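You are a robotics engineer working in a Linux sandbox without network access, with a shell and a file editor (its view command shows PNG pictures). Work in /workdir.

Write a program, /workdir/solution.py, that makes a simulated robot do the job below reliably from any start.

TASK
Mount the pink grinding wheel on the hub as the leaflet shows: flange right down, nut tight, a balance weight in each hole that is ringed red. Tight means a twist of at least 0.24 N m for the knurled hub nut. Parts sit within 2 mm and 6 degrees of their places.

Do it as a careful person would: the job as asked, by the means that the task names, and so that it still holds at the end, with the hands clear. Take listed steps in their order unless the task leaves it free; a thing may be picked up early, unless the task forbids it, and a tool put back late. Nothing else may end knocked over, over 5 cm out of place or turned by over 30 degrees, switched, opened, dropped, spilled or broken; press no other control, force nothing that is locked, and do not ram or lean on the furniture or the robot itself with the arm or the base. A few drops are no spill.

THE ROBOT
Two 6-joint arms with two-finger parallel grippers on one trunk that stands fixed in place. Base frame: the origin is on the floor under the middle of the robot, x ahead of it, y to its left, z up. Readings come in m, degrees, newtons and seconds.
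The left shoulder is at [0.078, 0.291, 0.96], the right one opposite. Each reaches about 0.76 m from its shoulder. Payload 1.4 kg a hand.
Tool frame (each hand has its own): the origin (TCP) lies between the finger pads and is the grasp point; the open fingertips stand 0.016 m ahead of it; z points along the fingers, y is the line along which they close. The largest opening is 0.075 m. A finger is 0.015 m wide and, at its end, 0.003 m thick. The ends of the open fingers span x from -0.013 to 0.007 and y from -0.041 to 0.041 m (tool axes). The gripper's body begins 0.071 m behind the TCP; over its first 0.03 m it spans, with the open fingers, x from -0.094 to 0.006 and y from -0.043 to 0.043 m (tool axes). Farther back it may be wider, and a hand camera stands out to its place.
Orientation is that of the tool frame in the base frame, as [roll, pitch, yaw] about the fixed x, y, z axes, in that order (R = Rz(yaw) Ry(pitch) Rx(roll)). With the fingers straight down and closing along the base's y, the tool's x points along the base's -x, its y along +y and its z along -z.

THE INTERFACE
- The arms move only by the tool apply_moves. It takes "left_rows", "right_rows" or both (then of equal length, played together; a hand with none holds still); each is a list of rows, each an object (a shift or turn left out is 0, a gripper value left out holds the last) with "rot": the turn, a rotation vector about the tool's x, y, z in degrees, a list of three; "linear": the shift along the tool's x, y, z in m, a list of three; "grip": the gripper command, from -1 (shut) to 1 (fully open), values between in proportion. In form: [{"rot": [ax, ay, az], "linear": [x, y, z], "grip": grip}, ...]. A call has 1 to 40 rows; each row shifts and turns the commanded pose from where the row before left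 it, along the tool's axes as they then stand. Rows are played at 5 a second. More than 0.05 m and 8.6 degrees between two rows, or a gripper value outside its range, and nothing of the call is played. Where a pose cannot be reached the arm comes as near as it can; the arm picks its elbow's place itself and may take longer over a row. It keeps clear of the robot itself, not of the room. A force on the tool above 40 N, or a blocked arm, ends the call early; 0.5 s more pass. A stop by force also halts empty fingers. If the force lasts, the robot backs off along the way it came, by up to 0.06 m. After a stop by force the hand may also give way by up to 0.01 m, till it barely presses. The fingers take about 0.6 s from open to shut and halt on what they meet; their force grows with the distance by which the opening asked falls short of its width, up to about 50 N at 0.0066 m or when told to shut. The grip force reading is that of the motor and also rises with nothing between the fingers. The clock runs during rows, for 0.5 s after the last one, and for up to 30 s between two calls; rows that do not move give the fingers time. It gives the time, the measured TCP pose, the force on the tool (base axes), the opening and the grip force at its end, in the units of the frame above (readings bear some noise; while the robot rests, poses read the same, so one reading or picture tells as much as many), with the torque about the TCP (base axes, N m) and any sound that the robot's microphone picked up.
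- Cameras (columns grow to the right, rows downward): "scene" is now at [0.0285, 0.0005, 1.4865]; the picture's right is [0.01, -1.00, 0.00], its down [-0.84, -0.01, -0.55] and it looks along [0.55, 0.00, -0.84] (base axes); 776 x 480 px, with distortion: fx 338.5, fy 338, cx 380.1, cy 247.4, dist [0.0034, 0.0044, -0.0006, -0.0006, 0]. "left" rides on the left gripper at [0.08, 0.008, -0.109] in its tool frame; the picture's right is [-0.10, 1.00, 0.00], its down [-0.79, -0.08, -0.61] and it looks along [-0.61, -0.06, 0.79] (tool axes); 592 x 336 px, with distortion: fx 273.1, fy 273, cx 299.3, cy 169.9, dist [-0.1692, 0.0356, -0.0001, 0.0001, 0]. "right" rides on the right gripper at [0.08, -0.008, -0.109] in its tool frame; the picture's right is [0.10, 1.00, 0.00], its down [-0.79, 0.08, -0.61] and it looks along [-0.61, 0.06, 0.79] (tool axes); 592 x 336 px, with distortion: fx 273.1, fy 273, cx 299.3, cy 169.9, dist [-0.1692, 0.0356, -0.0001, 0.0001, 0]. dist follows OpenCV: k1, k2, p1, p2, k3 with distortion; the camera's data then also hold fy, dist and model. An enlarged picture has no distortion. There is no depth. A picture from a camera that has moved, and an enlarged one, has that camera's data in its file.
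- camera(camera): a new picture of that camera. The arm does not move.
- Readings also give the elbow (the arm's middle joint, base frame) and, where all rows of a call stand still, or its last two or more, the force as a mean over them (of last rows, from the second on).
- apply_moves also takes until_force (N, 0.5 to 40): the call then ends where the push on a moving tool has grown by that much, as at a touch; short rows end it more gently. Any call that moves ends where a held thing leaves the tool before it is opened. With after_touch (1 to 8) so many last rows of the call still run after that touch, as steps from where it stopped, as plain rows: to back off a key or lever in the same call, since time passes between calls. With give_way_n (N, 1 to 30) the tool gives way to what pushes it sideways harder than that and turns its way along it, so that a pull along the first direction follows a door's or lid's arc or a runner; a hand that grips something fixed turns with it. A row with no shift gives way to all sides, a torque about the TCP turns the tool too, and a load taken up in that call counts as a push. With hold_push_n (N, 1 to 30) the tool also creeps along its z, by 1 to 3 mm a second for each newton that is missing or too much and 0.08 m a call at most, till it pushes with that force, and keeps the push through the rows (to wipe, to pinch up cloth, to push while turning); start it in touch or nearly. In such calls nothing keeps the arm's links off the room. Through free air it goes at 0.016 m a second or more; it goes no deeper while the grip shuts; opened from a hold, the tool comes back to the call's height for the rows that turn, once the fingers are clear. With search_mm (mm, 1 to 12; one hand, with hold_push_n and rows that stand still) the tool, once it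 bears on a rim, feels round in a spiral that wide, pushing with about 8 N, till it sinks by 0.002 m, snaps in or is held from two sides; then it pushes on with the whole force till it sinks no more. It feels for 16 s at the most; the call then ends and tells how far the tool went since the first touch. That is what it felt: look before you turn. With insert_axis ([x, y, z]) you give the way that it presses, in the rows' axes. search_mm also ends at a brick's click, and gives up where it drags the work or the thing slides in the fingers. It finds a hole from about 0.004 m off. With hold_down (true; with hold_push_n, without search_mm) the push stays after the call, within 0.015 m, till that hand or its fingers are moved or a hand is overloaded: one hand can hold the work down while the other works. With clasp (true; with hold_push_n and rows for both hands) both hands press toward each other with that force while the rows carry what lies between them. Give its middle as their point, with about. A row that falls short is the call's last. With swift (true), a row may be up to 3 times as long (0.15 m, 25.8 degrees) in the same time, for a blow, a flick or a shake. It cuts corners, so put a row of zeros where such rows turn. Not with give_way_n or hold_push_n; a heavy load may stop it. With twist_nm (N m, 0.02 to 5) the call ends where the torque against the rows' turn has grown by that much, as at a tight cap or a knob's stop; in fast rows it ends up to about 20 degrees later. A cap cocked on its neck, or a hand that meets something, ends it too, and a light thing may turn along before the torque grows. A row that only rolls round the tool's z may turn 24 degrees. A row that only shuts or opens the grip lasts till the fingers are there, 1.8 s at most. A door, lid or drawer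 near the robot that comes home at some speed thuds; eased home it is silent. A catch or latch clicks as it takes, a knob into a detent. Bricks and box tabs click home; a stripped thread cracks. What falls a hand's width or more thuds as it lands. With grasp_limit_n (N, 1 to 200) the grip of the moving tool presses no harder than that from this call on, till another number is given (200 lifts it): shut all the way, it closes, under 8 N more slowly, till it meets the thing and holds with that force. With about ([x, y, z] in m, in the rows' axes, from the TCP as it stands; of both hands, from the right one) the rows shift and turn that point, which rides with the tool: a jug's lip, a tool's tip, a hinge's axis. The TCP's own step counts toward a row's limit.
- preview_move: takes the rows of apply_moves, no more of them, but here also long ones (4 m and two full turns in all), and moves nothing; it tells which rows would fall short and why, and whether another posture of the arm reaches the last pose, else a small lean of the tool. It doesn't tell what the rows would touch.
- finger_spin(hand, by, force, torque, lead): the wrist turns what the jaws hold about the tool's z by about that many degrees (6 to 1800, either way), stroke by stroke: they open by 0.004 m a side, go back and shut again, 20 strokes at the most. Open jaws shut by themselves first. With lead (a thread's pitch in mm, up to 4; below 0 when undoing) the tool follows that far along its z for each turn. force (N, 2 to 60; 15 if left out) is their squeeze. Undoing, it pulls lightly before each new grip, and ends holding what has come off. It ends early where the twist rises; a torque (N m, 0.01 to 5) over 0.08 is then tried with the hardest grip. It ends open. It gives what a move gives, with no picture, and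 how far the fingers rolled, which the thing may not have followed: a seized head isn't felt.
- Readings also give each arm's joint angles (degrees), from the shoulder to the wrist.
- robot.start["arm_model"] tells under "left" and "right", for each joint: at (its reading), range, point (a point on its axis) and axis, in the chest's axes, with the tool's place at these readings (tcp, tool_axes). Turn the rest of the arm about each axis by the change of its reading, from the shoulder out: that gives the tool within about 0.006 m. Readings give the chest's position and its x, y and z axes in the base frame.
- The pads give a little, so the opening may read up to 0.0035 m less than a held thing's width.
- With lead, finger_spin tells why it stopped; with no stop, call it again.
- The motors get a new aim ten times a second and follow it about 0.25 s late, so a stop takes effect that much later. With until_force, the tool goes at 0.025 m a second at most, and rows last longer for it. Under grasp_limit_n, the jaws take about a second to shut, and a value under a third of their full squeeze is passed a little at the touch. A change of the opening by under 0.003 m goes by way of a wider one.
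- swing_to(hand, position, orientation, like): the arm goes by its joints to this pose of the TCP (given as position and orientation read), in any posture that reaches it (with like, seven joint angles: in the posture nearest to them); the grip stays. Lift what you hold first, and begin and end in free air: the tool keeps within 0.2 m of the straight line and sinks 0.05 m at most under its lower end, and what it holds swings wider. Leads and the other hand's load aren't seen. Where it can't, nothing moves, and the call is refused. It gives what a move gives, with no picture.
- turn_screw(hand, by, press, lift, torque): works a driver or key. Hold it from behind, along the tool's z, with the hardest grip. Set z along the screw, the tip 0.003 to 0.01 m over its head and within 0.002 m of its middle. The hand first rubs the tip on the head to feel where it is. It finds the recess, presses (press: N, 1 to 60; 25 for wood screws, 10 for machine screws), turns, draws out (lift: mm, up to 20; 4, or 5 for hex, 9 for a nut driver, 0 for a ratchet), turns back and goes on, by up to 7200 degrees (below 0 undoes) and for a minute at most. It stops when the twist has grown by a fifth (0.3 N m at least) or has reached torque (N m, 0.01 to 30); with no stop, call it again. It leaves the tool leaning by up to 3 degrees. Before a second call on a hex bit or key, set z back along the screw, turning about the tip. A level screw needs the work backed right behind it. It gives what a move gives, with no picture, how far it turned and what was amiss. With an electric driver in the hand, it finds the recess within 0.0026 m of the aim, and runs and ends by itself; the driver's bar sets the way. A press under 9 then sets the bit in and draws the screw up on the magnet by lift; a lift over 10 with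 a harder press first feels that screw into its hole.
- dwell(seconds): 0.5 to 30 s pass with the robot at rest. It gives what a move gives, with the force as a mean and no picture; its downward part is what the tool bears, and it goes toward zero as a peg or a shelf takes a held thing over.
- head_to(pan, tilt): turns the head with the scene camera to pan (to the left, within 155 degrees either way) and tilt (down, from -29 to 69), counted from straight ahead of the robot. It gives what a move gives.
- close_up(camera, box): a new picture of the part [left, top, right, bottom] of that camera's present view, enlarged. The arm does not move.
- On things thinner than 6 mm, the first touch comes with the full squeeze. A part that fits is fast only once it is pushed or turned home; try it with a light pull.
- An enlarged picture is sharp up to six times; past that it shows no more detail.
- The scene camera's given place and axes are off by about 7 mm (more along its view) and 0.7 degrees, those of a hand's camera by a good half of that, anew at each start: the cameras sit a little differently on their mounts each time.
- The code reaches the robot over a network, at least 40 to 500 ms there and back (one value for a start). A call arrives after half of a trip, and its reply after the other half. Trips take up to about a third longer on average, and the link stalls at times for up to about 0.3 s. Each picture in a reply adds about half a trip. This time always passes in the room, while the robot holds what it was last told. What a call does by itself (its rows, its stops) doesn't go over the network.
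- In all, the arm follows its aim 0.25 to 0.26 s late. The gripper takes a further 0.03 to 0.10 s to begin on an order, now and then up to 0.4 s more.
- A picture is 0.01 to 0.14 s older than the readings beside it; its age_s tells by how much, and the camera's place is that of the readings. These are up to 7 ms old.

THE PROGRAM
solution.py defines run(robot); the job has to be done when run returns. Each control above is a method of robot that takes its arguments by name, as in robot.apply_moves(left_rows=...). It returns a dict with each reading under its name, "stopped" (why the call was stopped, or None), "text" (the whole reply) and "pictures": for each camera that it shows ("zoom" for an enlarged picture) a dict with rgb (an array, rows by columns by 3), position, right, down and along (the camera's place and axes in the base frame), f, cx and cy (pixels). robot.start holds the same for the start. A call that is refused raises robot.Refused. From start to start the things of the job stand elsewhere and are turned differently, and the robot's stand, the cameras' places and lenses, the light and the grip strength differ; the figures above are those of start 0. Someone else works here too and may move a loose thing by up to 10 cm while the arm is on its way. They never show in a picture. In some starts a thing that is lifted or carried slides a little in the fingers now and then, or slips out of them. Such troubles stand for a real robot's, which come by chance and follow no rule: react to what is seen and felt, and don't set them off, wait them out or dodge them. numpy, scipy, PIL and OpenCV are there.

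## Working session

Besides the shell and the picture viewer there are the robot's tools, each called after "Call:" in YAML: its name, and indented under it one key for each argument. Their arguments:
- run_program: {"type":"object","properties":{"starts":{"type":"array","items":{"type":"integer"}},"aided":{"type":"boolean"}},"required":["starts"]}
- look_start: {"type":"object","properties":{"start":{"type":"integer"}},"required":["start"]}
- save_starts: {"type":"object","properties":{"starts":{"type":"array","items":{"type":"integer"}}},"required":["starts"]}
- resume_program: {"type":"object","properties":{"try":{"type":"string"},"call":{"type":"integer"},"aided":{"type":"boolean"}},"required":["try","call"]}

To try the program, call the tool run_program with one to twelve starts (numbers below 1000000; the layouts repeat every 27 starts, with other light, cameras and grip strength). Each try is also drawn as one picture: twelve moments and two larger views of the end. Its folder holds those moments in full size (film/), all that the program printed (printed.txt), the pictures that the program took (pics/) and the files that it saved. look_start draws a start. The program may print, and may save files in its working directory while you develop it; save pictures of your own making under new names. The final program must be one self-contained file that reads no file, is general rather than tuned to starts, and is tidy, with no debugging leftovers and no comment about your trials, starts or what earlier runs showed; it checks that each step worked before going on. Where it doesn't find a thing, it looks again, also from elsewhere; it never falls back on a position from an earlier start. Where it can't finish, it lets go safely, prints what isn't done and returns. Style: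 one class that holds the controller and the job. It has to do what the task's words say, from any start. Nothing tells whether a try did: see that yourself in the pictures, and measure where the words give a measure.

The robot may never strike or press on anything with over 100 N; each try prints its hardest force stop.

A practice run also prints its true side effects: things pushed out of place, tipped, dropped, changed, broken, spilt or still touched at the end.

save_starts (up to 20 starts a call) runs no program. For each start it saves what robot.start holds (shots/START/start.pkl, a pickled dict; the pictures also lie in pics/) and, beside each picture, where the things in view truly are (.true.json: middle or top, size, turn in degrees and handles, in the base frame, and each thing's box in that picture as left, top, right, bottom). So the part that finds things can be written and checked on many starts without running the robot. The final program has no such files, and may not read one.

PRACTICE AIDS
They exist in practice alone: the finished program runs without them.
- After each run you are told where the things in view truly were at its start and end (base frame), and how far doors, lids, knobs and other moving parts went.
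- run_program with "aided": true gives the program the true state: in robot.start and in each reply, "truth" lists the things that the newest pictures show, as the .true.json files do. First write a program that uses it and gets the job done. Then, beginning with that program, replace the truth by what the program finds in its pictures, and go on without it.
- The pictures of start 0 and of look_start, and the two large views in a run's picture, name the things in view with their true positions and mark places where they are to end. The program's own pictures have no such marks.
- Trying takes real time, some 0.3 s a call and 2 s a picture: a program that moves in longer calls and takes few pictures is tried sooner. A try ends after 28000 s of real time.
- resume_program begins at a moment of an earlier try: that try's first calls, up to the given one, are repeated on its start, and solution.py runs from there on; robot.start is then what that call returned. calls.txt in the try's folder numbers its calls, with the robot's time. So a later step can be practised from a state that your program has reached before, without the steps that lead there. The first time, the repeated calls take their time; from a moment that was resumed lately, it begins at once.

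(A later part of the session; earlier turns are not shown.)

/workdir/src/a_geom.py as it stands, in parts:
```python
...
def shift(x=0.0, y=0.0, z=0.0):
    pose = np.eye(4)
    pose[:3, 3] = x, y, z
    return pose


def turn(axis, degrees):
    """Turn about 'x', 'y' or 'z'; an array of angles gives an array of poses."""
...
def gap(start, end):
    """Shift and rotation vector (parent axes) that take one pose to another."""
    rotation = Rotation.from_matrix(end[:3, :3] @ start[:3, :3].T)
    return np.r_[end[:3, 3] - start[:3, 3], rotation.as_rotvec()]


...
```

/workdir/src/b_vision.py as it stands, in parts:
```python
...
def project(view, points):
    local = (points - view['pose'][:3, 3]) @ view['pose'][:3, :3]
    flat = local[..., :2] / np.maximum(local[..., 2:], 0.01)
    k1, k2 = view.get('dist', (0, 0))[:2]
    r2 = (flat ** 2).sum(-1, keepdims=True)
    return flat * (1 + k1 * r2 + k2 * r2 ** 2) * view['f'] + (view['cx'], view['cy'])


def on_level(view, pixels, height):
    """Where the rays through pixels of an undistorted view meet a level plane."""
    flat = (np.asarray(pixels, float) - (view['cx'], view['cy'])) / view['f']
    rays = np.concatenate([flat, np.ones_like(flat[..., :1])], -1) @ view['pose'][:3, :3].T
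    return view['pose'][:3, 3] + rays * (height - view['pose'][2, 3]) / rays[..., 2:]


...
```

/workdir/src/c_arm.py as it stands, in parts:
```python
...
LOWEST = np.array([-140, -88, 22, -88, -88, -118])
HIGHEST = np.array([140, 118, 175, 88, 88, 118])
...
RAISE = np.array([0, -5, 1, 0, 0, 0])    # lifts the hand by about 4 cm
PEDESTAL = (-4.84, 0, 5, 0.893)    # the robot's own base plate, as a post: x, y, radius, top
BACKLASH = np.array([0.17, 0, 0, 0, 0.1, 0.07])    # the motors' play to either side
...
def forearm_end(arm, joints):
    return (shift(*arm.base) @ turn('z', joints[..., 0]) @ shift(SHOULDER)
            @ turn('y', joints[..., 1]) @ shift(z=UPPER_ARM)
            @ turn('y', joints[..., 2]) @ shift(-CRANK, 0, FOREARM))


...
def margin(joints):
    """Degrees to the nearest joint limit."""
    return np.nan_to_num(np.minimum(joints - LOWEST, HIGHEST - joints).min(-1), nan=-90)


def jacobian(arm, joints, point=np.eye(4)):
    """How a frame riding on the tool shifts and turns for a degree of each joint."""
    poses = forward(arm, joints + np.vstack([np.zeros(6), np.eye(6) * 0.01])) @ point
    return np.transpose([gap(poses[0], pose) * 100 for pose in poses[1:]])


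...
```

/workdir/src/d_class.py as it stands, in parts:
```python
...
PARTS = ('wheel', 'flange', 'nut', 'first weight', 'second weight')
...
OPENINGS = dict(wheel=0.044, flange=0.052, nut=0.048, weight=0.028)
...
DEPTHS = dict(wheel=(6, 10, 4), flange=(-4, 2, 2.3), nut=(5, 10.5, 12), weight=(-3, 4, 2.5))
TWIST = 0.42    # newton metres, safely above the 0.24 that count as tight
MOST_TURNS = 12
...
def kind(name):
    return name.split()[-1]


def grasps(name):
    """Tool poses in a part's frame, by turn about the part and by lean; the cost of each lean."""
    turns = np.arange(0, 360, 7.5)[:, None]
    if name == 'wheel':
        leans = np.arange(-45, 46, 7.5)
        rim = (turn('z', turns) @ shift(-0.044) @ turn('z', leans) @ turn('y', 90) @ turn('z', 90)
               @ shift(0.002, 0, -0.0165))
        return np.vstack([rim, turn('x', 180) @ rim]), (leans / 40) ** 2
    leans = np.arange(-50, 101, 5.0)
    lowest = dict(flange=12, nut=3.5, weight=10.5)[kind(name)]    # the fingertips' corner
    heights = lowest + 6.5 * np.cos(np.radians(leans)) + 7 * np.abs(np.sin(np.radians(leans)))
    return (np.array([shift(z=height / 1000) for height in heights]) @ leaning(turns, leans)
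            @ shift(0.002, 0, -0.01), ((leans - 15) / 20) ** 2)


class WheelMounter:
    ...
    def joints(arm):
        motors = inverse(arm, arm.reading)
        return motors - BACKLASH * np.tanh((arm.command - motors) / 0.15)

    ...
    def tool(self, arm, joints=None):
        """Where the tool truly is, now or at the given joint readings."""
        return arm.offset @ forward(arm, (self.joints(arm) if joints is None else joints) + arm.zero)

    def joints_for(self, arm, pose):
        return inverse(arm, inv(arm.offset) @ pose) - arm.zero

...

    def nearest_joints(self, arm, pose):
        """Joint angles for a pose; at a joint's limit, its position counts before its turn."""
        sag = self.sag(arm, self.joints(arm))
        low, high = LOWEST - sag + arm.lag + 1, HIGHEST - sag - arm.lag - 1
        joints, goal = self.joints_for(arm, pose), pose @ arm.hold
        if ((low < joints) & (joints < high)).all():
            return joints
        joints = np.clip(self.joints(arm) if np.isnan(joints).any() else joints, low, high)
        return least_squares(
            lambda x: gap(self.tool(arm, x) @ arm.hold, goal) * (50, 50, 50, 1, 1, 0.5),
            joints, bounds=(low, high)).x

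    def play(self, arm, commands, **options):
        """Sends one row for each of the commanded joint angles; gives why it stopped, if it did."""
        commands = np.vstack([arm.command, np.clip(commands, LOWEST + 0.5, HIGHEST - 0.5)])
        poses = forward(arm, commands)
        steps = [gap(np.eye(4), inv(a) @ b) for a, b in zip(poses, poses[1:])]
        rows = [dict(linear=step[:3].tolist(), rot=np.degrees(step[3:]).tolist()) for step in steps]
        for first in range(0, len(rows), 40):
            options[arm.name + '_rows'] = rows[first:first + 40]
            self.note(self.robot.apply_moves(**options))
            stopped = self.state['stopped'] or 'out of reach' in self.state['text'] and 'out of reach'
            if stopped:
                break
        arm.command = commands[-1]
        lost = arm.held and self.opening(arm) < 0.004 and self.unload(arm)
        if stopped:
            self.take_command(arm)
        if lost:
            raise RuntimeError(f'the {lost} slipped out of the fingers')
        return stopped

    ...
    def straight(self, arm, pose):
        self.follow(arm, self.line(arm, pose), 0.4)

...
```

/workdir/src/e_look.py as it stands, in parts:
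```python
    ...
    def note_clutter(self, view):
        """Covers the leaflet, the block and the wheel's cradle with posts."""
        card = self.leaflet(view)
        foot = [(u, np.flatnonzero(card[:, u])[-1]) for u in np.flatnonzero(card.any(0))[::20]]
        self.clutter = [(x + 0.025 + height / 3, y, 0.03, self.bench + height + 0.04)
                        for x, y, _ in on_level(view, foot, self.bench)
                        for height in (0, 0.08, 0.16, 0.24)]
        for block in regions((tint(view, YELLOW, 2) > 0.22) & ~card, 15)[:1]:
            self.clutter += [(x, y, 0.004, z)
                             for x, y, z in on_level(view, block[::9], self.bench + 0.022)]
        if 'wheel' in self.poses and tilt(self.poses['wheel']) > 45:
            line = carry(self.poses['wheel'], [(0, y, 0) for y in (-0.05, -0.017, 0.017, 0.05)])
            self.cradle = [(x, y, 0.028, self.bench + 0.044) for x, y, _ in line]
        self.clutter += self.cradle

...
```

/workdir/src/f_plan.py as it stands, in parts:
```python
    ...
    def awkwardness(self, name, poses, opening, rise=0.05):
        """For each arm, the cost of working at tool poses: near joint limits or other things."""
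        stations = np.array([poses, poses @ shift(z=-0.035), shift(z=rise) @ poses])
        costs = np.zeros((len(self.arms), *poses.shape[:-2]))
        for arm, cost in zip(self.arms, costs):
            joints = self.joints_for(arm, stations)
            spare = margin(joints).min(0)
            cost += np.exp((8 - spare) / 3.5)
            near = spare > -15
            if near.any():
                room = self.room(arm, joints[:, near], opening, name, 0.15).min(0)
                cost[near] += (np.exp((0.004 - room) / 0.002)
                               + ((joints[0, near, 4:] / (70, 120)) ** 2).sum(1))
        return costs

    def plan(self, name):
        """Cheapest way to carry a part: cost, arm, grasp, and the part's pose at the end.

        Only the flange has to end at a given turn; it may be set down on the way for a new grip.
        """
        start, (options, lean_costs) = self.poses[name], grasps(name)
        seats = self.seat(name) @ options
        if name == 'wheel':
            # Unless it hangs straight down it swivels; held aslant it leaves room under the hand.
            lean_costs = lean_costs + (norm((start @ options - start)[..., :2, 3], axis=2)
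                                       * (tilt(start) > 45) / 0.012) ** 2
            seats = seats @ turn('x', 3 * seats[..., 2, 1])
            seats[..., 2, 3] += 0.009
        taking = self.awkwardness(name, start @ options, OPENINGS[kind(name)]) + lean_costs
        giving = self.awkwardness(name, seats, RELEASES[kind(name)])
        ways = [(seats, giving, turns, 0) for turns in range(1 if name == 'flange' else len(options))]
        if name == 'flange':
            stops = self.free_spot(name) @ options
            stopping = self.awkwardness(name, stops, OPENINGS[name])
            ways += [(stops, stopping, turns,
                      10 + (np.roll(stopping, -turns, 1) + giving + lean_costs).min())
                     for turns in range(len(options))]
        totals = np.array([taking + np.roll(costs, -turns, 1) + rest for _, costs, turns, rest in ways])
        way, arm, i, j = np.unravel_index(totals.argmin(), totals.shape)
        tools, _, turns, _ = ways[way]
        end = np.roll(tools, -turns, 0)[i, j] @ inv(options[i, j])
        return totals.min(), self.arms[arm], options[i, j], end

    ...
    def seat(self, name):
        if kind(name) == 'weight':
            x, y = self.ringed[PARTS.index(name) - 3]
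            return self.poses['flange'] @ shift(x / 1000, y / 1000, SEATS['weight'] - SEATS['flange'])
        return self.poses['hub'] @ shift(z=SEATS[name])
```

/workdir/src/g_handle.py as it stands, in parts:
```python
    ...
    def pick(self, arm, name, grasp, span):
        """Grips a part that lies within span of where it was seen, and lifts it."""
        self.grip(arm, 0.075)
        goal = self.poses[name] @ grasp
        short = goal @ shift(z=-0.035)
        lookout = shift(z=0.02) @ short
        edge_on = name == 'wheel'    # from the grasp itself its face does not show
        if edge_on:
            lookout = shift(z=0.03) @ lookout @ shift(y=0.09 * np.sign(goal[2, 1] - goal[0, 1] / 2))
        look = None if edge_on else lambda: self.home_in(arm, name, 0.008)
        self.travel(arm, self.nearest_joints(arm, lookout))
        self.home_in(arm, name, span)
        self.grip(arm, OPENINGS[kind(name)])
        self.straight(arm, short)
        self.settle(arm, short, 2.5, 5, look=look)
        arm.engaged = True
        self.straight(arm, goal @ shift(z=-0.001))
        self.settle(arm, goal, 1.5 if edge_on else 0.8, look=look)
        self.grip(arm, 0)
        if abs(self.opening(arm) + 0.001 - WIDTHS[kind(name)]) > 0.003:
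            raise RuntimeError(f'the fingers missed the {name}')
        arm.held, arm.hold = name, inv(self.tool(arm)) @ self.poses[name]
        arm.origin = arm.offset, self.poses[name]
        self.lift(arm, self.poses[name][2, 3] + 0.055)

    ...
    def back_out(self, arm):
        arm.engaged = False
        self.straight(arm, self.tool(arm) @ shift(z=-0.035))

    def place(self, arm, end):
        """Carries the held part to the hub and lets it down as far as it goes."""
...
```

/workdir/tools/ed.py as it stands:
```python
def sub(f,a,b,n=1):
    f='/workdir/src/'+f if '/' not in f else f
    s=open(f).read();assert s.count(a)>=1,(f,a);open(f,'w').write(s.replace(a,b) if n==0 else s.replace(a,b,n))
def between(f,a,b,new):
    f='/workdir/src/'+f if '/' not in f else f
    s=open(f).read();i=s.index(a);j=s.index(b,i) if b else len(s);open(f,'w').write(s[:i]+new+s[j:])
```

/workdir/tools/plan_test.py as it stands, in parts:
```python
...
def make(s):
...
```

```bash
cd /workdir; python3 - <<'E'
exec(open('tools/ed.py').read())
sub('c_arm.py',"PEDESTAL = (-4.84, 0, 5, 0.893)","PEDESTAL = (-4.85, 0, 5, 0.86)")
sub('c_arm.py',"def jacobian(",'''def pedestal_gap(arm, joints):
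    """How far the forearm's end is from where the robot's guard for its own base stops it."""
    beyond = forearm_end(arm, joints)[..., [0, 2], 3] - (0.15, 0.845)
    return norm(np.maximum(beyond, 0), axis=-1) - 0.06


def jacobian(''')
between('d_class.py',"    def nearest_joints(","    def play(",'''    def nearest_joints(self, arm, pose):
        """Joint angles for a pose; at the arm's limits, its position counts before its turn."""
        def misfit(joints):
            return np.r_[gap(self.tool(arm, joints) @ arm.hold, goal) * (50, 50, 50, 1, 1, 0.5),
                         100 * min(pedestal_gap(arm, joints) - 0.012, 0)]

        sag = self.sag(arm, self.joints(arm))
        low, high = LOWEST - sag + arm.lag + 1, HIGHEST - sag - arm.lag - 1
        exact, goal = self.joints_for(arm, pose), pose @ arm.hold
        start = np.clip(self.joints(arm) if np.isnan(exact).any() else exact, low, high)
        return least_squares(misfit, start, bounds=(low, high)).x

''')
sub('f_plan.py',"spare = margin(joints).min(0)","spare = np.fmin(margin(joints).min(0), 500 * pedestal_gap(arm, joints[0]) - 2)")
sub('d_class.py',"turns = np.arange(0, 360, 7.5)[:, None]","turns = np.arange(0, 360, 2.5 if name == 'wheel' else 7.5)[:, None]")
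sub('g_handle.py',"""        arm.engaged = False
        self.straight(arm, self.tool(arm) @ shift(z=-0.035))
""","""        self.straight(arm, self.tool(arm) @ shift(z=-0.035))
        arm.engaged = False
""")
sub('d_class.py',"TWIST = 0.42 ","TWIST = 0.38 ")
E
cat > /tmp/p.py <<'E'
exec(open('/workdir/tools/plan_test.py').read().split("if __name__")[0])
import time
for s in (3,10,11,12,15,17,19,22,23):
    m=make(s);t=time.time();c,a,G,E=m.plan('wheel');q=m.joints_for(a,E@G)
    print(s,a.name,'%.1f'%c,m.joints_for(a,m.poses['wheel']@G).round(),q.round(),'gap %.0f'%(pedestal_gap(a,q)*1000),'%.1fs'%(time.time()-t))
    qb=m.nearest_joints(a,E@G@shift(z=-.035));print('     back',qb.round(),gap(m.tool(a,qb),E@G@shift(z=-.035))*[1000,1000,1000,57,57,57])
m=make(12);o,lc=grasps('wheel');st=m.poses['wheel']
tk=m.awkwardness('wheel',st@o,.044);s=m.seat('wheel')@o;s=s@turn('x',3*s[...,2,1]);s[...,2,3]+=.009
gv=m.awkwardness('wheel',s,.044);print(tk.min((1,2)),gv.min((1,2)))
i,j=np.unravel_index(gv[0].argmin(),gv[0].shape);q=m.joints_for(m.arms[0],s[i,j]);print(q)
for n in PARTS[1:]:
    p=m.poses.pop(n);print(n,m.awkwardness('wheel',s,.044).min((1,2)));m.poses[n]=p
E
python3 /tmp/p.py
```

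```text
3 left 5.2 [  8.  24. 100.  46. -17. -58.] [-54.  60. 125. -81. -76.  77.] gap 19 0.5s
     back [-60.  53. 124. -49. -84.  52.] [-0.    0.01 -0.01  0.36 -0.81 -2.86]
10 left 2.9 [-20.  53.  51.  58.  10.  29.] [-62.  69.  96. -68. -62.  84.] gap 32 0.3s
     back [-66.  65.  95. -53. -72.  73.] [-0.11  0.01 -0.03  0.26 -2.36 -6.88]
11 left 5.1 [ 8. 48. 61. 63. 15. 61.] [ 12.  59. 126. -81.  77. -77.] gap 129 0.4s
     back [ 18.  56. 127. -70.  82. -67.] [0. 0. 0. 0. 0. 0.]
12 right 2200.6 [ 37.  70.  38.  26. -28. -25.] [ 62.  68.  97. -67.  67. -83.] gap 33 0.3s
     back [ 66.  65.  97. -53.  75. -72.] [-0.07 -0.01 -0.02 -0.27 -1.63  5.21]
15 left 6.4 [ 15.  13. 115.  41.  23.  63.] [-54.  60. 123. -81. -76.  78.] gap 23 0.4s
     back [-59.  54. 123. -54. -83.  57.] [-0.01  0.01 -0.01  0.33 -0.74 -2.48]
17 left 29.0 [-13.  63.  43.  77. -27.  85.] [-46.  60. 122. -80. -75.  78.] gap 60 0.3s
     back [-51.  58. 124. -74. -80.  72.] [ 0.  0. -0.  0. -0.  0.]
19 left 6.8 [ -3.  45.  65.  69. -17. -87.] [-54.  60. 125. -81. -77.  77.] gap 19 0.4s
     back [-60.  53. 124. -49. -84.  52.] [-0.    0.01 -0.01  0.35 -0.8  -2.84]
22 left 4.2 [ 19.  47.  66.  67.  15. -90.] [-48.  61. 120. -79. -75.  79.] gap 56 0.4s
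     back [-53.  59. 122. -73. -80.  73.] [ 0. -0. -0. -0.  0. -0.]
23 left 8.1 [  6.  22. 101.  54.  15.  79.] [-55.  59. 126. -82. -77.  77.] gap 14 0.4s
     back [-60.  52. 124. -45. -84.  49.] [-0.    0.01 -0.01  0.37 -0.84 -3.16]
[1.45e+12 2.18e+03] [2.56 1.7 ]
[-55.47  63.42 110.59 -73.86 -72.72  80.3 ]
flange [2.56 1.68]
nut [2.56 1.7 ]
first weight [1.95 1.7 ]
second weight [2.56 1.7 ]
```

```bash
cd /workdir; python3 - <<'E'
exec(open('tools/ed.py').read())
sub('f_plan.py',"""        seats = self.seat(name) @ options
        if name == 'wheel':
""","""        seats, cants = self.seat(name) @ options, [0]
        if name == 'wheel':
            cants = [0, -5, 5]    # the play in its cradle extends the reach
""")
sub('f_plan.py',"        taking = self.awkwardness(name, start @ options, OPENINGS[kind(name)]) + lean_costs\n",
"""        taking = lean_costs + np.min([
            self.awkwardness(name, start @ options @ turn('x', cant), OPENINGS[kind(name)]) + abs(cant)
            for cant in cants], 0)
""")
sub('g_handle.py',"""        goal = self.poses[name] @ grasp
        short = goal @ shift(z=-0.035)
""","""        goal, short = [self.tool(arm, self.nearest_joints(arm, self.poses[name] @ grasp @ shift(z=z)))
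                       for z in (0, -0.035)]
""")
sub('g_handle.py',"name, inv(self.tool(arm)) @ self.poses[name]","name, inv(grasp)")
sub('e_look.py',"""            self.clutter += [(x, y, 0.004, z)
                             for x, y, z in on_level(view, block[::9], self.bench + 0.022)]
""","""            rim = on_level(view, block[::9], self.bench + 0.022)
            self.clutter += [(x, y, 0.004, z) for x, y, z in rim]
            for name in self.poses.keys() & PARTS[3:] - {*self.mounted}:    # these may stand in it
                foot = on_level(view, project(view, self.poses[name][:3, 3]), self.bench + 0.015)
                if (ConvexHull(rim[:, :2]).equations @ (*foot[:2], 1)).max() < -0.008:
                    self.poses[name][:3, 3] = foot
""")
sub('e_look.py',"self.poses.keys() & PARTS[3:] - {*self.mounted}","(self.poses.keys() - self.mounted) & {*PARTS[3:]}")
E
cat > /tmp/p.py <<'E'
exec(open('/workdir/tools/plan_test.py').read().split("if __name__")[0])
for s in (5,12,17):
    m=make(s);c,a,G,E=m.plan('wheel');P=m.poses['wheel']@G
    print(s,a.name,'%.1f'%c)
    for p in (P,P@shift(z=-.035),shift(z=.055)@P):
        q=m.nearest_joints(a,p);print('     ',q.round(),gap(m.tool(a,q),p)*[1000,1000,1000,57,57,57])
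E
python3 /tmp/p.py; tools/build.sh dev
```

```text
5 left 5.9
      [  -3.   60.   46.   64.   23. -112.] [ 0.  0.  0. -0. -0.  0.]
      [  -2.   58.   42.   71.   24. -110.] [ 0. -0.  0.  0. -0. -0.]
      [  -3.   62.   29.   79.   23. -112.] [ 0.  0.  0. -0. -0.  0.]
12 left 11.2
      [-22.  69.  28.  86. -20.  83.] [ 0.   -0.    0.    0.    0.01  0.02]
      [-24.  63.  31.  86. -20.  86.] [ 0.03 -0.02  0.02  0.45  1.59  3.45]
      [-22.  60.  32.  86. -20.  89.] [ 0.05 -0.03  0.03  0.55  2.42  5.12]
17 left 9.3
      [-11.  61.  40.  79. -15.  88.] [-0.  0.  0. -0.  0. -0.]
      [-12.  61.  33.  86. -15.  88.] [ 0.02 -0.    0.01  0.07  0.75  1.24]
      [-11.  58.  34.  86. -15.  91.] [ 0.04 -0.01  0.03  0.09  1.94  3.14]
```

Call:
run_program:
  starts: [2,4,6,7,8,9,12,15,17,19,21,23]

```text
start 2: the program ran to its end; ended at 793 s after 516 calls; force stops 2, the hardest at 40 N; side effects: none; picture: runs/038_start2/film.png
truly, at the start (base frame, m): pink grinding wheel middle [0.46, 0.215, 0.814], turned -103.0 degrees; wheel flange middle [0.678, 0.025, 0.751], turned -43.0 degrees; balance weight middle [0.444, -0.148, 0.751], turned 89.0 degrees; balance weight middle [0.562, -0.193, 0.751], turned 48.0 degrees; knurled hub nut middle [0.441, -0.007, 0.748], turned 57.0 degrees; wheel cradle middle [0.46, 0.215, 0.762], turned -103.0 degrees; small beech block middle [0.492, -0.11, 0.751], turned -90.0 degrees
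truly, at the end (base frame, m): pink grinding wheel middle [0.552, 0.1, 0.81], turned 142.0 degrees; wheel flange middle [0.671, 0.008, 0.751], turned -42.0 degrees; balance weight middle [0.444, -0.148, 0.751], turned 89.0 degrees; balance weight middle [0.562, -0.193, 0.751], turned 48.0 degrees; knurled hub nut middle [0.441, -0.007, 0.748], turned 57.0 degrees
While mounting the flange: the fingers missed the flange.
While mounting the flange: the fingers missed the flange.
While mounting the flange: row 25 steps farther than a row can; nothing moved.
While mounting the flange: the fingers missed the flange.
While mounting the flange: the fingers missed the flange.
While mounting the flange: the flange is not where it was.
While mounting the flange: the flange is not where it was.
While mounting the flange: the flange is not where it was.
While mounting the flange: the flange is not where it was.
Not mounted: flange, nut, first weight, second weight

start 4: the program ran to its end; ended at 2844 s after 2087 calls; force stops 19, the hardest at 40 N; side effects: none; picture: runs/038_start4/film.png
truly, at the start (base frame, m): pink grinding wheel middle [0.414, 0.164, 0.814], turned -63.0 degrees; wheel flange middle [0.55, -0.066, 0.751], turned -21.0 degrees; balance weight middle [0.386, -0.036, 0.751], turned 40.0 degrees; balance weight middle [0.376, -0.179, 0.751], turned -165.0 degrees; knurled hub nut middle [0.362, 0.021, 0.748], turned -31.0 degrees; wheel cradle middle [0.414, 0.164, 0.762], turned -63.0 degrees; small beech block middle [0.442, -0.16, 0.751], turned -90.0 degrees
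truly, at the end (base frame, m): pink grinding wheel middle [0.502, 0.05, 0.81], turned 8.0 degrees; wheel flange middle [0.502, 0.05, 0.829], turned -91.0 degrees; balance weight middle [0.523, 0.028, 0.832], turned 103.0 degrees; balance weight middle [0.502, 0.081, 0.832], turned 165.0 degrees; knurled hub nut middle [0.502, 0.05, 0.848], turned -70.0 degrees
While mounting the wheel: the left camera does not find the hub.
While mounting the wheel: the left arm was stopped in row 15 (left hand): the arm was blocked; the commanded pose is now the measured one.
While mounting the wheel: the left arm was stopped in row 16 (left hand): the arm was blocked; the commanded pose is now the measured one.
While mounting the wheel: the left arm was stopped in row 16 (left hand): the arm was blocked; the commanded pose is now the measured one.
While mounting the wheel: the wheel slipped out of the fingers.
While mounting the first weight: the right arm was stopped in row 12 (right hand): the force on the tool passed its limit at 40 N (the readings are from after the stop); the commanded pose is now the measured one.
While mounting the first weight: the right camera does not find the hub.
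While mounting the first weight: the right camera does not find the hub.
While mounting the first weight: the right camera does not find the hub.
While mounting the first weight: the right camera does not find the hub.
While mounting the second weight: the second weight is not where it was.
While mounting the second weight: the right camera does not find the hub.
While mounting the second weight: the right arm was stopped in row 6 (right hand): the force on the tool passed its limit at 40 N (the readings are from after the stop); the commanded pose is now the measured one.
While mounting the second weight: the right camera does not find the hub.
While mounting the second weight: the right camera does not find the hub.
While mounting the second weight: the right arm was stopped in row 15 (right hand): the force on the tool passed its limit at 40 N (the readings are from after the stop); the commanded pose is now the measured one.
While mounting the second weight: the right arm was stopped in row 15 (right hand): the force on the tool passed its limit at 40 N (the readings are from after the stop); the commanded pose is now the measured one.
While mounting the second weight: the right arm was stopped in row 11 (right hand): the force on the tool passed its limit at 40 N (the readings are from after the stop); the commanded pose is now the measured one.
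Done: wheel, flange, nut and both weights are mounted.

start 6: the program ran to its end; ended at 758 s after 563 calls; force stops 1, the hardest at 40 N; side effects: none; picture: runs/038_start6/film.png
truly, at the start (base frame, m): pink grinding wheel middle [0.538, 0.26, 0.814], turned -76.0 degrees; wheel flange middle [0.597, -0.054, 0.751], turned -71.0 degrees; balance weight middle [0.434, -0.084, 0.751], turned -133.0 degrees; balance weight middle [0.518, -0.189, 0.751], turned -72.0 degrees; knurled hub nut middle [0.374, 0.043, 0.748], turned -162.0 degrees; wheel cradle middle [0.538, 0.26, 0.762], turned -76.0 degrees; small beech block middle [0.442, -0.16, 0.751], turned -90.0 degrees
truly, at the end (base frame, m): pink grinding wheel middle [0.502, 0.05, 0.81], turned 84.0 degrees; wheel flange middle [0.502, 0.05, 0.829], turned -90.0 degrees; balance weight middle [0.502, 0.081, 0.832], turned -164.0 degrees; balance weight middle [0.524, 0.029, 0.832], turned -38.0 degrees; knurled hub nut middle [0.502, 0.05, 0.848], turned 179.0 degrees
Done: wheel, flange, nut and both weights are mounted.

start 7: the program ran to its end; ended at 985 s after 681 calls; force stops 0; side effects: none; picture: runs/038_start7/film.png
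truly, at the start (base frame, m): pink grinding wheel middle [0.488, 0.24, 0.814], turned -64.0 degrees; wheel flange middle [0.579, -0.084, 0.751], turned -170.0 degrees; balance weight middle [0.385, -0.164, 0.751], turned 35.0 degrees; balance weight middle [0.457, -0.226, 0.751], turned 114.0 degrees; knurled hub nut middle [0.439, 0.124, 0.748], turned -27.0 degrees; wheel cradle middle [0.488, 0.24, 0.762], turned -64.0 degrees; bronze cage cover middle [0.602, 0.525, 0.757], turned -90.0 degrees; ribbed beech block middle [0.602, 0.525, 0.747], turned -90.0 degrees; small beech block middle [0.442, -0.16, 0.751], turned -90.0 degrees; steel roller middle [0.588, 0.624, 0.761], turned -90.0 degrees
truly, at the end (base frame, m): pink grinding wheel middle [0.502, 0.05, 0.81], turned -69.0 degrees; wheel flange middle [0.502, 0.05, 0.829], turned -89.0 degrees; balance weight middle [0.502, 0.081, 0.832], turned -30.0 degrees; balance weight middle [0.524, 0.029, 0.832], turned 85.0 degrees; knurled hub nut middle [0.502, 0.05, 0.848], turned -42.0 degrees
Done: wheel, flange, nut and both weights are mounted.

start 8: the program ran to its end; ended at 348 s after 227 calls; force stops 7, the hardest at 43 N; side effects: none; picture: runs/038_start8/film.png
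truly, at the start (base frame, m): pink grinding wheel middle [0.508, 0.186, 0.814], turned -109.0 degrees; wheel flange middle [0.615, -0.057, 0.751], turned 117.0 degrees; balance weight middle [0.415, -0.136, 0.751], turned -158.0 degrees; balance weight middle [0.518, -0.234, 0.751], turned 179.0 degrees; knurled hub nut middle [0.475, -0.122, 0.748], turned 109.0 degrees; small beech block middle [0.442, -0.21, 0.751], turned -90.0 degrees; wheel cradle middle [0.508, 0.186, 0.762], turned -109.0 degrees
truly, at the end (base frame, m): pink grinding wheel middle [0.502, 0.0, 0.81], turned -78.0 degrees; wheel flange middle [0.615, -0.057, 0.751], turned 117.0 degrees; balance weight middle [0.415, -0.136, 0.751], turned -158.0 degrees; balance weight middle [0.518, -0.234, 0.751], turned 179.0 degrees; knurled hub nut middle [0.475, -0.122, 0.748], turned 109.0 degrees
While mounting the flange: row 10 steps farther than a row can; nothing moved.
While mounting the flange: the flange is not where it was.
While mounting the flange: row 10 steps farther than a row can; nothing moved.
While mounting the flange: the right arm was stopped in row 30 (right hand): the arm was blocked (hand on something outside); the commanded pose is now the measured one.
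While mounting the flange: row 28 steps farther than a row can; nothing moved.
While mounting the flange: the right arm was stopped in row 10 (right hand): the force on the tool passed its limit at 40 N (the readings are from after the stop); the commanded pose is now the measured one.
While mounting the flange: the right arm was stopped in row 23 (right hand): the force on the tool passed its limit at 43 N (the readings are from after the stop); the commanded pose is now the measured one.
While mounting the flange: the right arm was stopped in row 20 (right hand): the force on the tool passed its limit at 40 N (the readings are from after the stop); the commanded pose is now the measured one.
While mounting the flange: row 10 steps farther than a row can; nothing moved.
Not mounted: flange, nut, first weight, second weight

start 9: the program ran to its end; ended at 1074 s after 633 calls; force stops 0; side effects: none; picture: runs/038_start9/film.png
truly, at the start (base frame, m): pink grinding wheel middle [0.529, 0.245, 0.814], turned -116.0 degrees; wheel flange middle [0.596, -0.147, 0.751], turned 77.0 degrees; balance weight middle [0.36, -0.128, 0.751], turned 48.0 degrees; balance weight middle [0.382, -0.191, 0.751], turned -119.0 degrees; knurled hub nut middle [0.454, -0.071, 0.748], turned -172.0 degrees; small beech block middle [0.442, -0.16, 0.751], turned -90.0 degrees; wheel cradle middle [0.529, 0.245, 0.762], turned -116.0 degrees
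truly, at the end (base frame, m): pink grinding wheel middle [0.502, 0.05, 0.81], turned -88.0 degrees; wheel flange middle [0.502, 0.05, 0.829], turned -89.0 degrees; balance weight middle [0.502, 0.081, 0.832], turned 24.0 degrees; balance weight middle [0.524, 0.029, 0.832], turned -73.0 degrees; knurled hub nut middle [0.502, 0.05, 0.848], turned 138.0 degrees
While mounting the flange: the flange is not where it was.
Done: wheel, flange, nut and both weights are mounted.

start 12: the program ran to its end; ended at 859 s after 575 calls; force stops 0; side effects: none; picture: runs/038_start12/film.png
truly, at the start (base frame, m): pink grinding wheel middle [0.561, 0.197, 0.814], turned -106.0 degrees; wheel flange middle [0.542, -0.151, 0.751], turned 163.0 degrees; balance weight middle [0.336, -0.059, 0.751], turned 176.0 degrees; balance weight middle [0.42, -0.224, 0.751], turned 115.0 degrees; knurled hub nut middle [0.329, -0.037, 0.748], turned -75.0 degrees; small beech block middle [0.442, -0.16, 0.751], turned -90.0 degrees; wheel cradle middle [0.561, 0.197, 0.762], turned -106.0 degrees
truly, at the end (base frame, m): pink grinding wheel middle [0.502, 0.05, 0.81], turned -89.0 degrees; wheel flange middle [0.502, 0.05, 0.829], turned -90.0 degrees; balance weight middle [0.502, 0.081, 0.832], turned 139.0 degrees; balance weight middle [0.524, 0.029, 0.832], turned 98.0 degrees; knurled hub nut middle [0.502, 0.05, 0.848], turned -63.0 degrees
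Done: wheel, flange, nut and both weights are mounted.

start 15: the program ran to its end; ended at 747 s after 516 calls; force stops 0; side effects: none; picture: runs/038_start15/film.png
truly, at the start (base frame, m): pink grinding wheel middle [0.391, 0.361, 0.814], turned -50.0 degrees; wheel flange middle [0.575, 0.124, 0.751], turned -65.0 degrees; balance weight middle [0.36, 0.053, 0.751], turned -95.0 degrees; balance weight middle [0.45, -0.079, 0.751], turned -148.0 degrees; knurled hub nut middle [0.359, 0.102, 0.748], turned -161.0 degrees; small beech block middle [0.392, -0.06, 0.751], turned -90.0 degrees; wheel cradle middle [0.391, 0.361, 0.762], turned -50.0 degrees
truly, at the end (base frame, m): pink grinding wheel middle [0.452, 0.15, 0.81], turned -45.0 degrees; wheel flange middle [0.452, 0.15, 0.829], turned -90.0 degrees; balance weight middle [0.474, 0.129, 0.832], turned -132.0 degrees; balance weight middle [0.452, 0.18, 0.832], turned 172.0 degrees; knurled hub nut middle [0.452, 0.15, 0.848], turned 157.0 degrees; wheel cradle middle [0.391, 0.361, 0.762], turned -50.0 degrees
Done: wheel, flange, nut and both weights are mounted.

start 17: the program ran to its end; ended at 1049 s after 647 calls; force stops 0; side effects: none; picture: runs/038_start17/film.png
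truly, at the start (base frame, m): pink grinding wheel middle [0.568, 0.292, 0.814], turned -99.0 degrees; wheel flange middle [0.611, 0.071, 0.751], turned 52.0 degrees; balance weight middle [0.36, -0.04, 0.751], turned 88.0 degrees; balance weight middle [0.392, -0.061, 0.751], turned -75.0 degrees; knurled hub nut middle [0.501, -0.038, 0.748], turned -153.0 degrees; small beech block middle [0.442, -0.06, 0.751], turned -90.0 degrees; wheel cradle middle [0.568, 0.292, 0.762], turned -99.0 degrees
truly, at the end (base frame, m): pink grinding wheel middle [0.502, 0.15, 0.81], turned -78.0 degrees; wheel flange middle [0.502, 0.15, 0.829], turned -90.0 degrees; balance weight middle [0.524, 0.129, 0.832], turned 118.0 degrees; balance weight middle [0.502, 0.181, 0.832], turned -158.0 degrees; knurled hub nut middle [0.502, 0.15, 0.848], turned 137.0 degrees
While mounting the flange: the flange is not where it was.
While mounting the flange: the flange is not where it was.
While mounting the flange: the flange is not where it was.
Done: wheel, flange, nut and both weights are mounted.

start 19: the program ran to its end; ended at 796 s after 553 calls; force stops 0; side effects: none; picture: runs/038_start19/film.png
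truly, at the start (base frame, m): pink grinding wheel middle [0.52, 0.285, 0.814], turned -95.0 degrees; wheel flange middle [0.539, 0.006, 0.751], turned -152.0 degrees; balance weight middle [0.32, -0.058, 0.751], turned 33.0 degrees; balance weight middle [0.44, -0.074, 0.751], turned 21.0 degrees; knurled hub nut middle [0.291, 0.145, 0.748], turned 133.0 degrees; small beech block middle [0.392, -0.06, 0.751], turned -90.0 degrees; wheel cradle middle [0.52, 0.285, 0.762], turned -95.0 degrees
truly, at the end (base frame, m): pink grinding wheel middle [0.452, 0.15, 0.81], turned 35.0 degrees; wheel flange middle [0.452, 0.15, 0.829], turned -90.0 degrees; balance weight middle [0.473, 0.128, 0.832], turned 69.0 degrees; balance weight middle [0.452, 0.181, 0.832], turned -39.0 degrees; knurled hub nut middle [0.452, 0.15, 0.848], turned 109.0 degrees
Done: wheel, flange, nut and both weights are mounted.

start 21: the program ran to its end; ended at 1008 s after 685 calls; force stops 0; side effects: none; picture: runs/038_start21/film.png
truly, at the start (base frame, m): pink grinding wheel middle [0.461, 0.319, 0.814], turned -98.0 degrees; wheel flange middle [0.63, 0.003, 0.751], turned 175.0 degrees; balance weight middle [0.471, -0.022, 0.766], turned -85.0 degrees; balance weight middle [0.533, -0.187, 0.751], turned -96.0 degrees; knurled hub nut middle [0.407, -0.018, 0.748], turned -31.0 degrees; small beech block middle [0.473, -0.044, 0.751], turned -85.0 degrees; wheel cradle middle [0.461, 0.319, 0.762], turned -98.0 degrees
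truly, at the end (base frame, m): pink grinding wheel middle [0.502, 0.1, 0.81], turned 108.0 degrees; wheel flange middle [0.502, 0.1, 0.829], turned -91.0 degrees; balance weight middle [0.503, 0.131, 0.832], turned -122.0 degrees; balance weight middle [0.523, 0.078, 0.832], turned -51.0 degrees; knurled hub nut middle [0.502, 0.1, 0.848], turned -40.0 degrees; wheel cradle middle [0.461, 0.319, 0.762], turned -98.0 degrees
Done: wheel, flange, nut and both weights are mounted.

start 23: the program ran to its end; ended at 756 s after 555 calls; force stops 0; side effects: none; picture: runs/038_start23/film.png
truly, at the start (base frame, m): pink grinding wheel middle [0.419, 0.338, 0.814], turned -73.0 degrees; wheel flange middle [0.574, 0.03, 0.751], turned 23.0 degrees; balance weight middle [0.347, 0.013, 0.751], turned 155.0 degrees; balance weight middle [0.448, -0.102, 0.751], turned -112.0 degrees; knurled hub nut middle [0.299, 0.194, 0.748], turned 128.0 degrees; small beech block middle [0.392, -0.06, 0.751], turned -90.0 degrees; wheel cradle middle [0.419, 0.338, 0.762], turned -73.0 degrees
truly, at the end (base frame, m): pink grinding wheel middle [0.452, 0.15, 0.81], turned -61.0 degrees; wheel flange middle [0.452, 0.15, 0.829], turned -90.0 degrees; balance weight middle [0.474, 0.129, 0.832], turned -176.0 degrees; balance weight middle [0.452, 0.181, 0.832], turned -163.0 degrees; knurled hub nut middle [0.452, 0.15, 0.848], turned 97.0 degrees; wheel cradle middle [0.418, 0.337, 0.762], turned -73.0 degrees
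Done: wheel, flange, nut and both weights are mounted.
```

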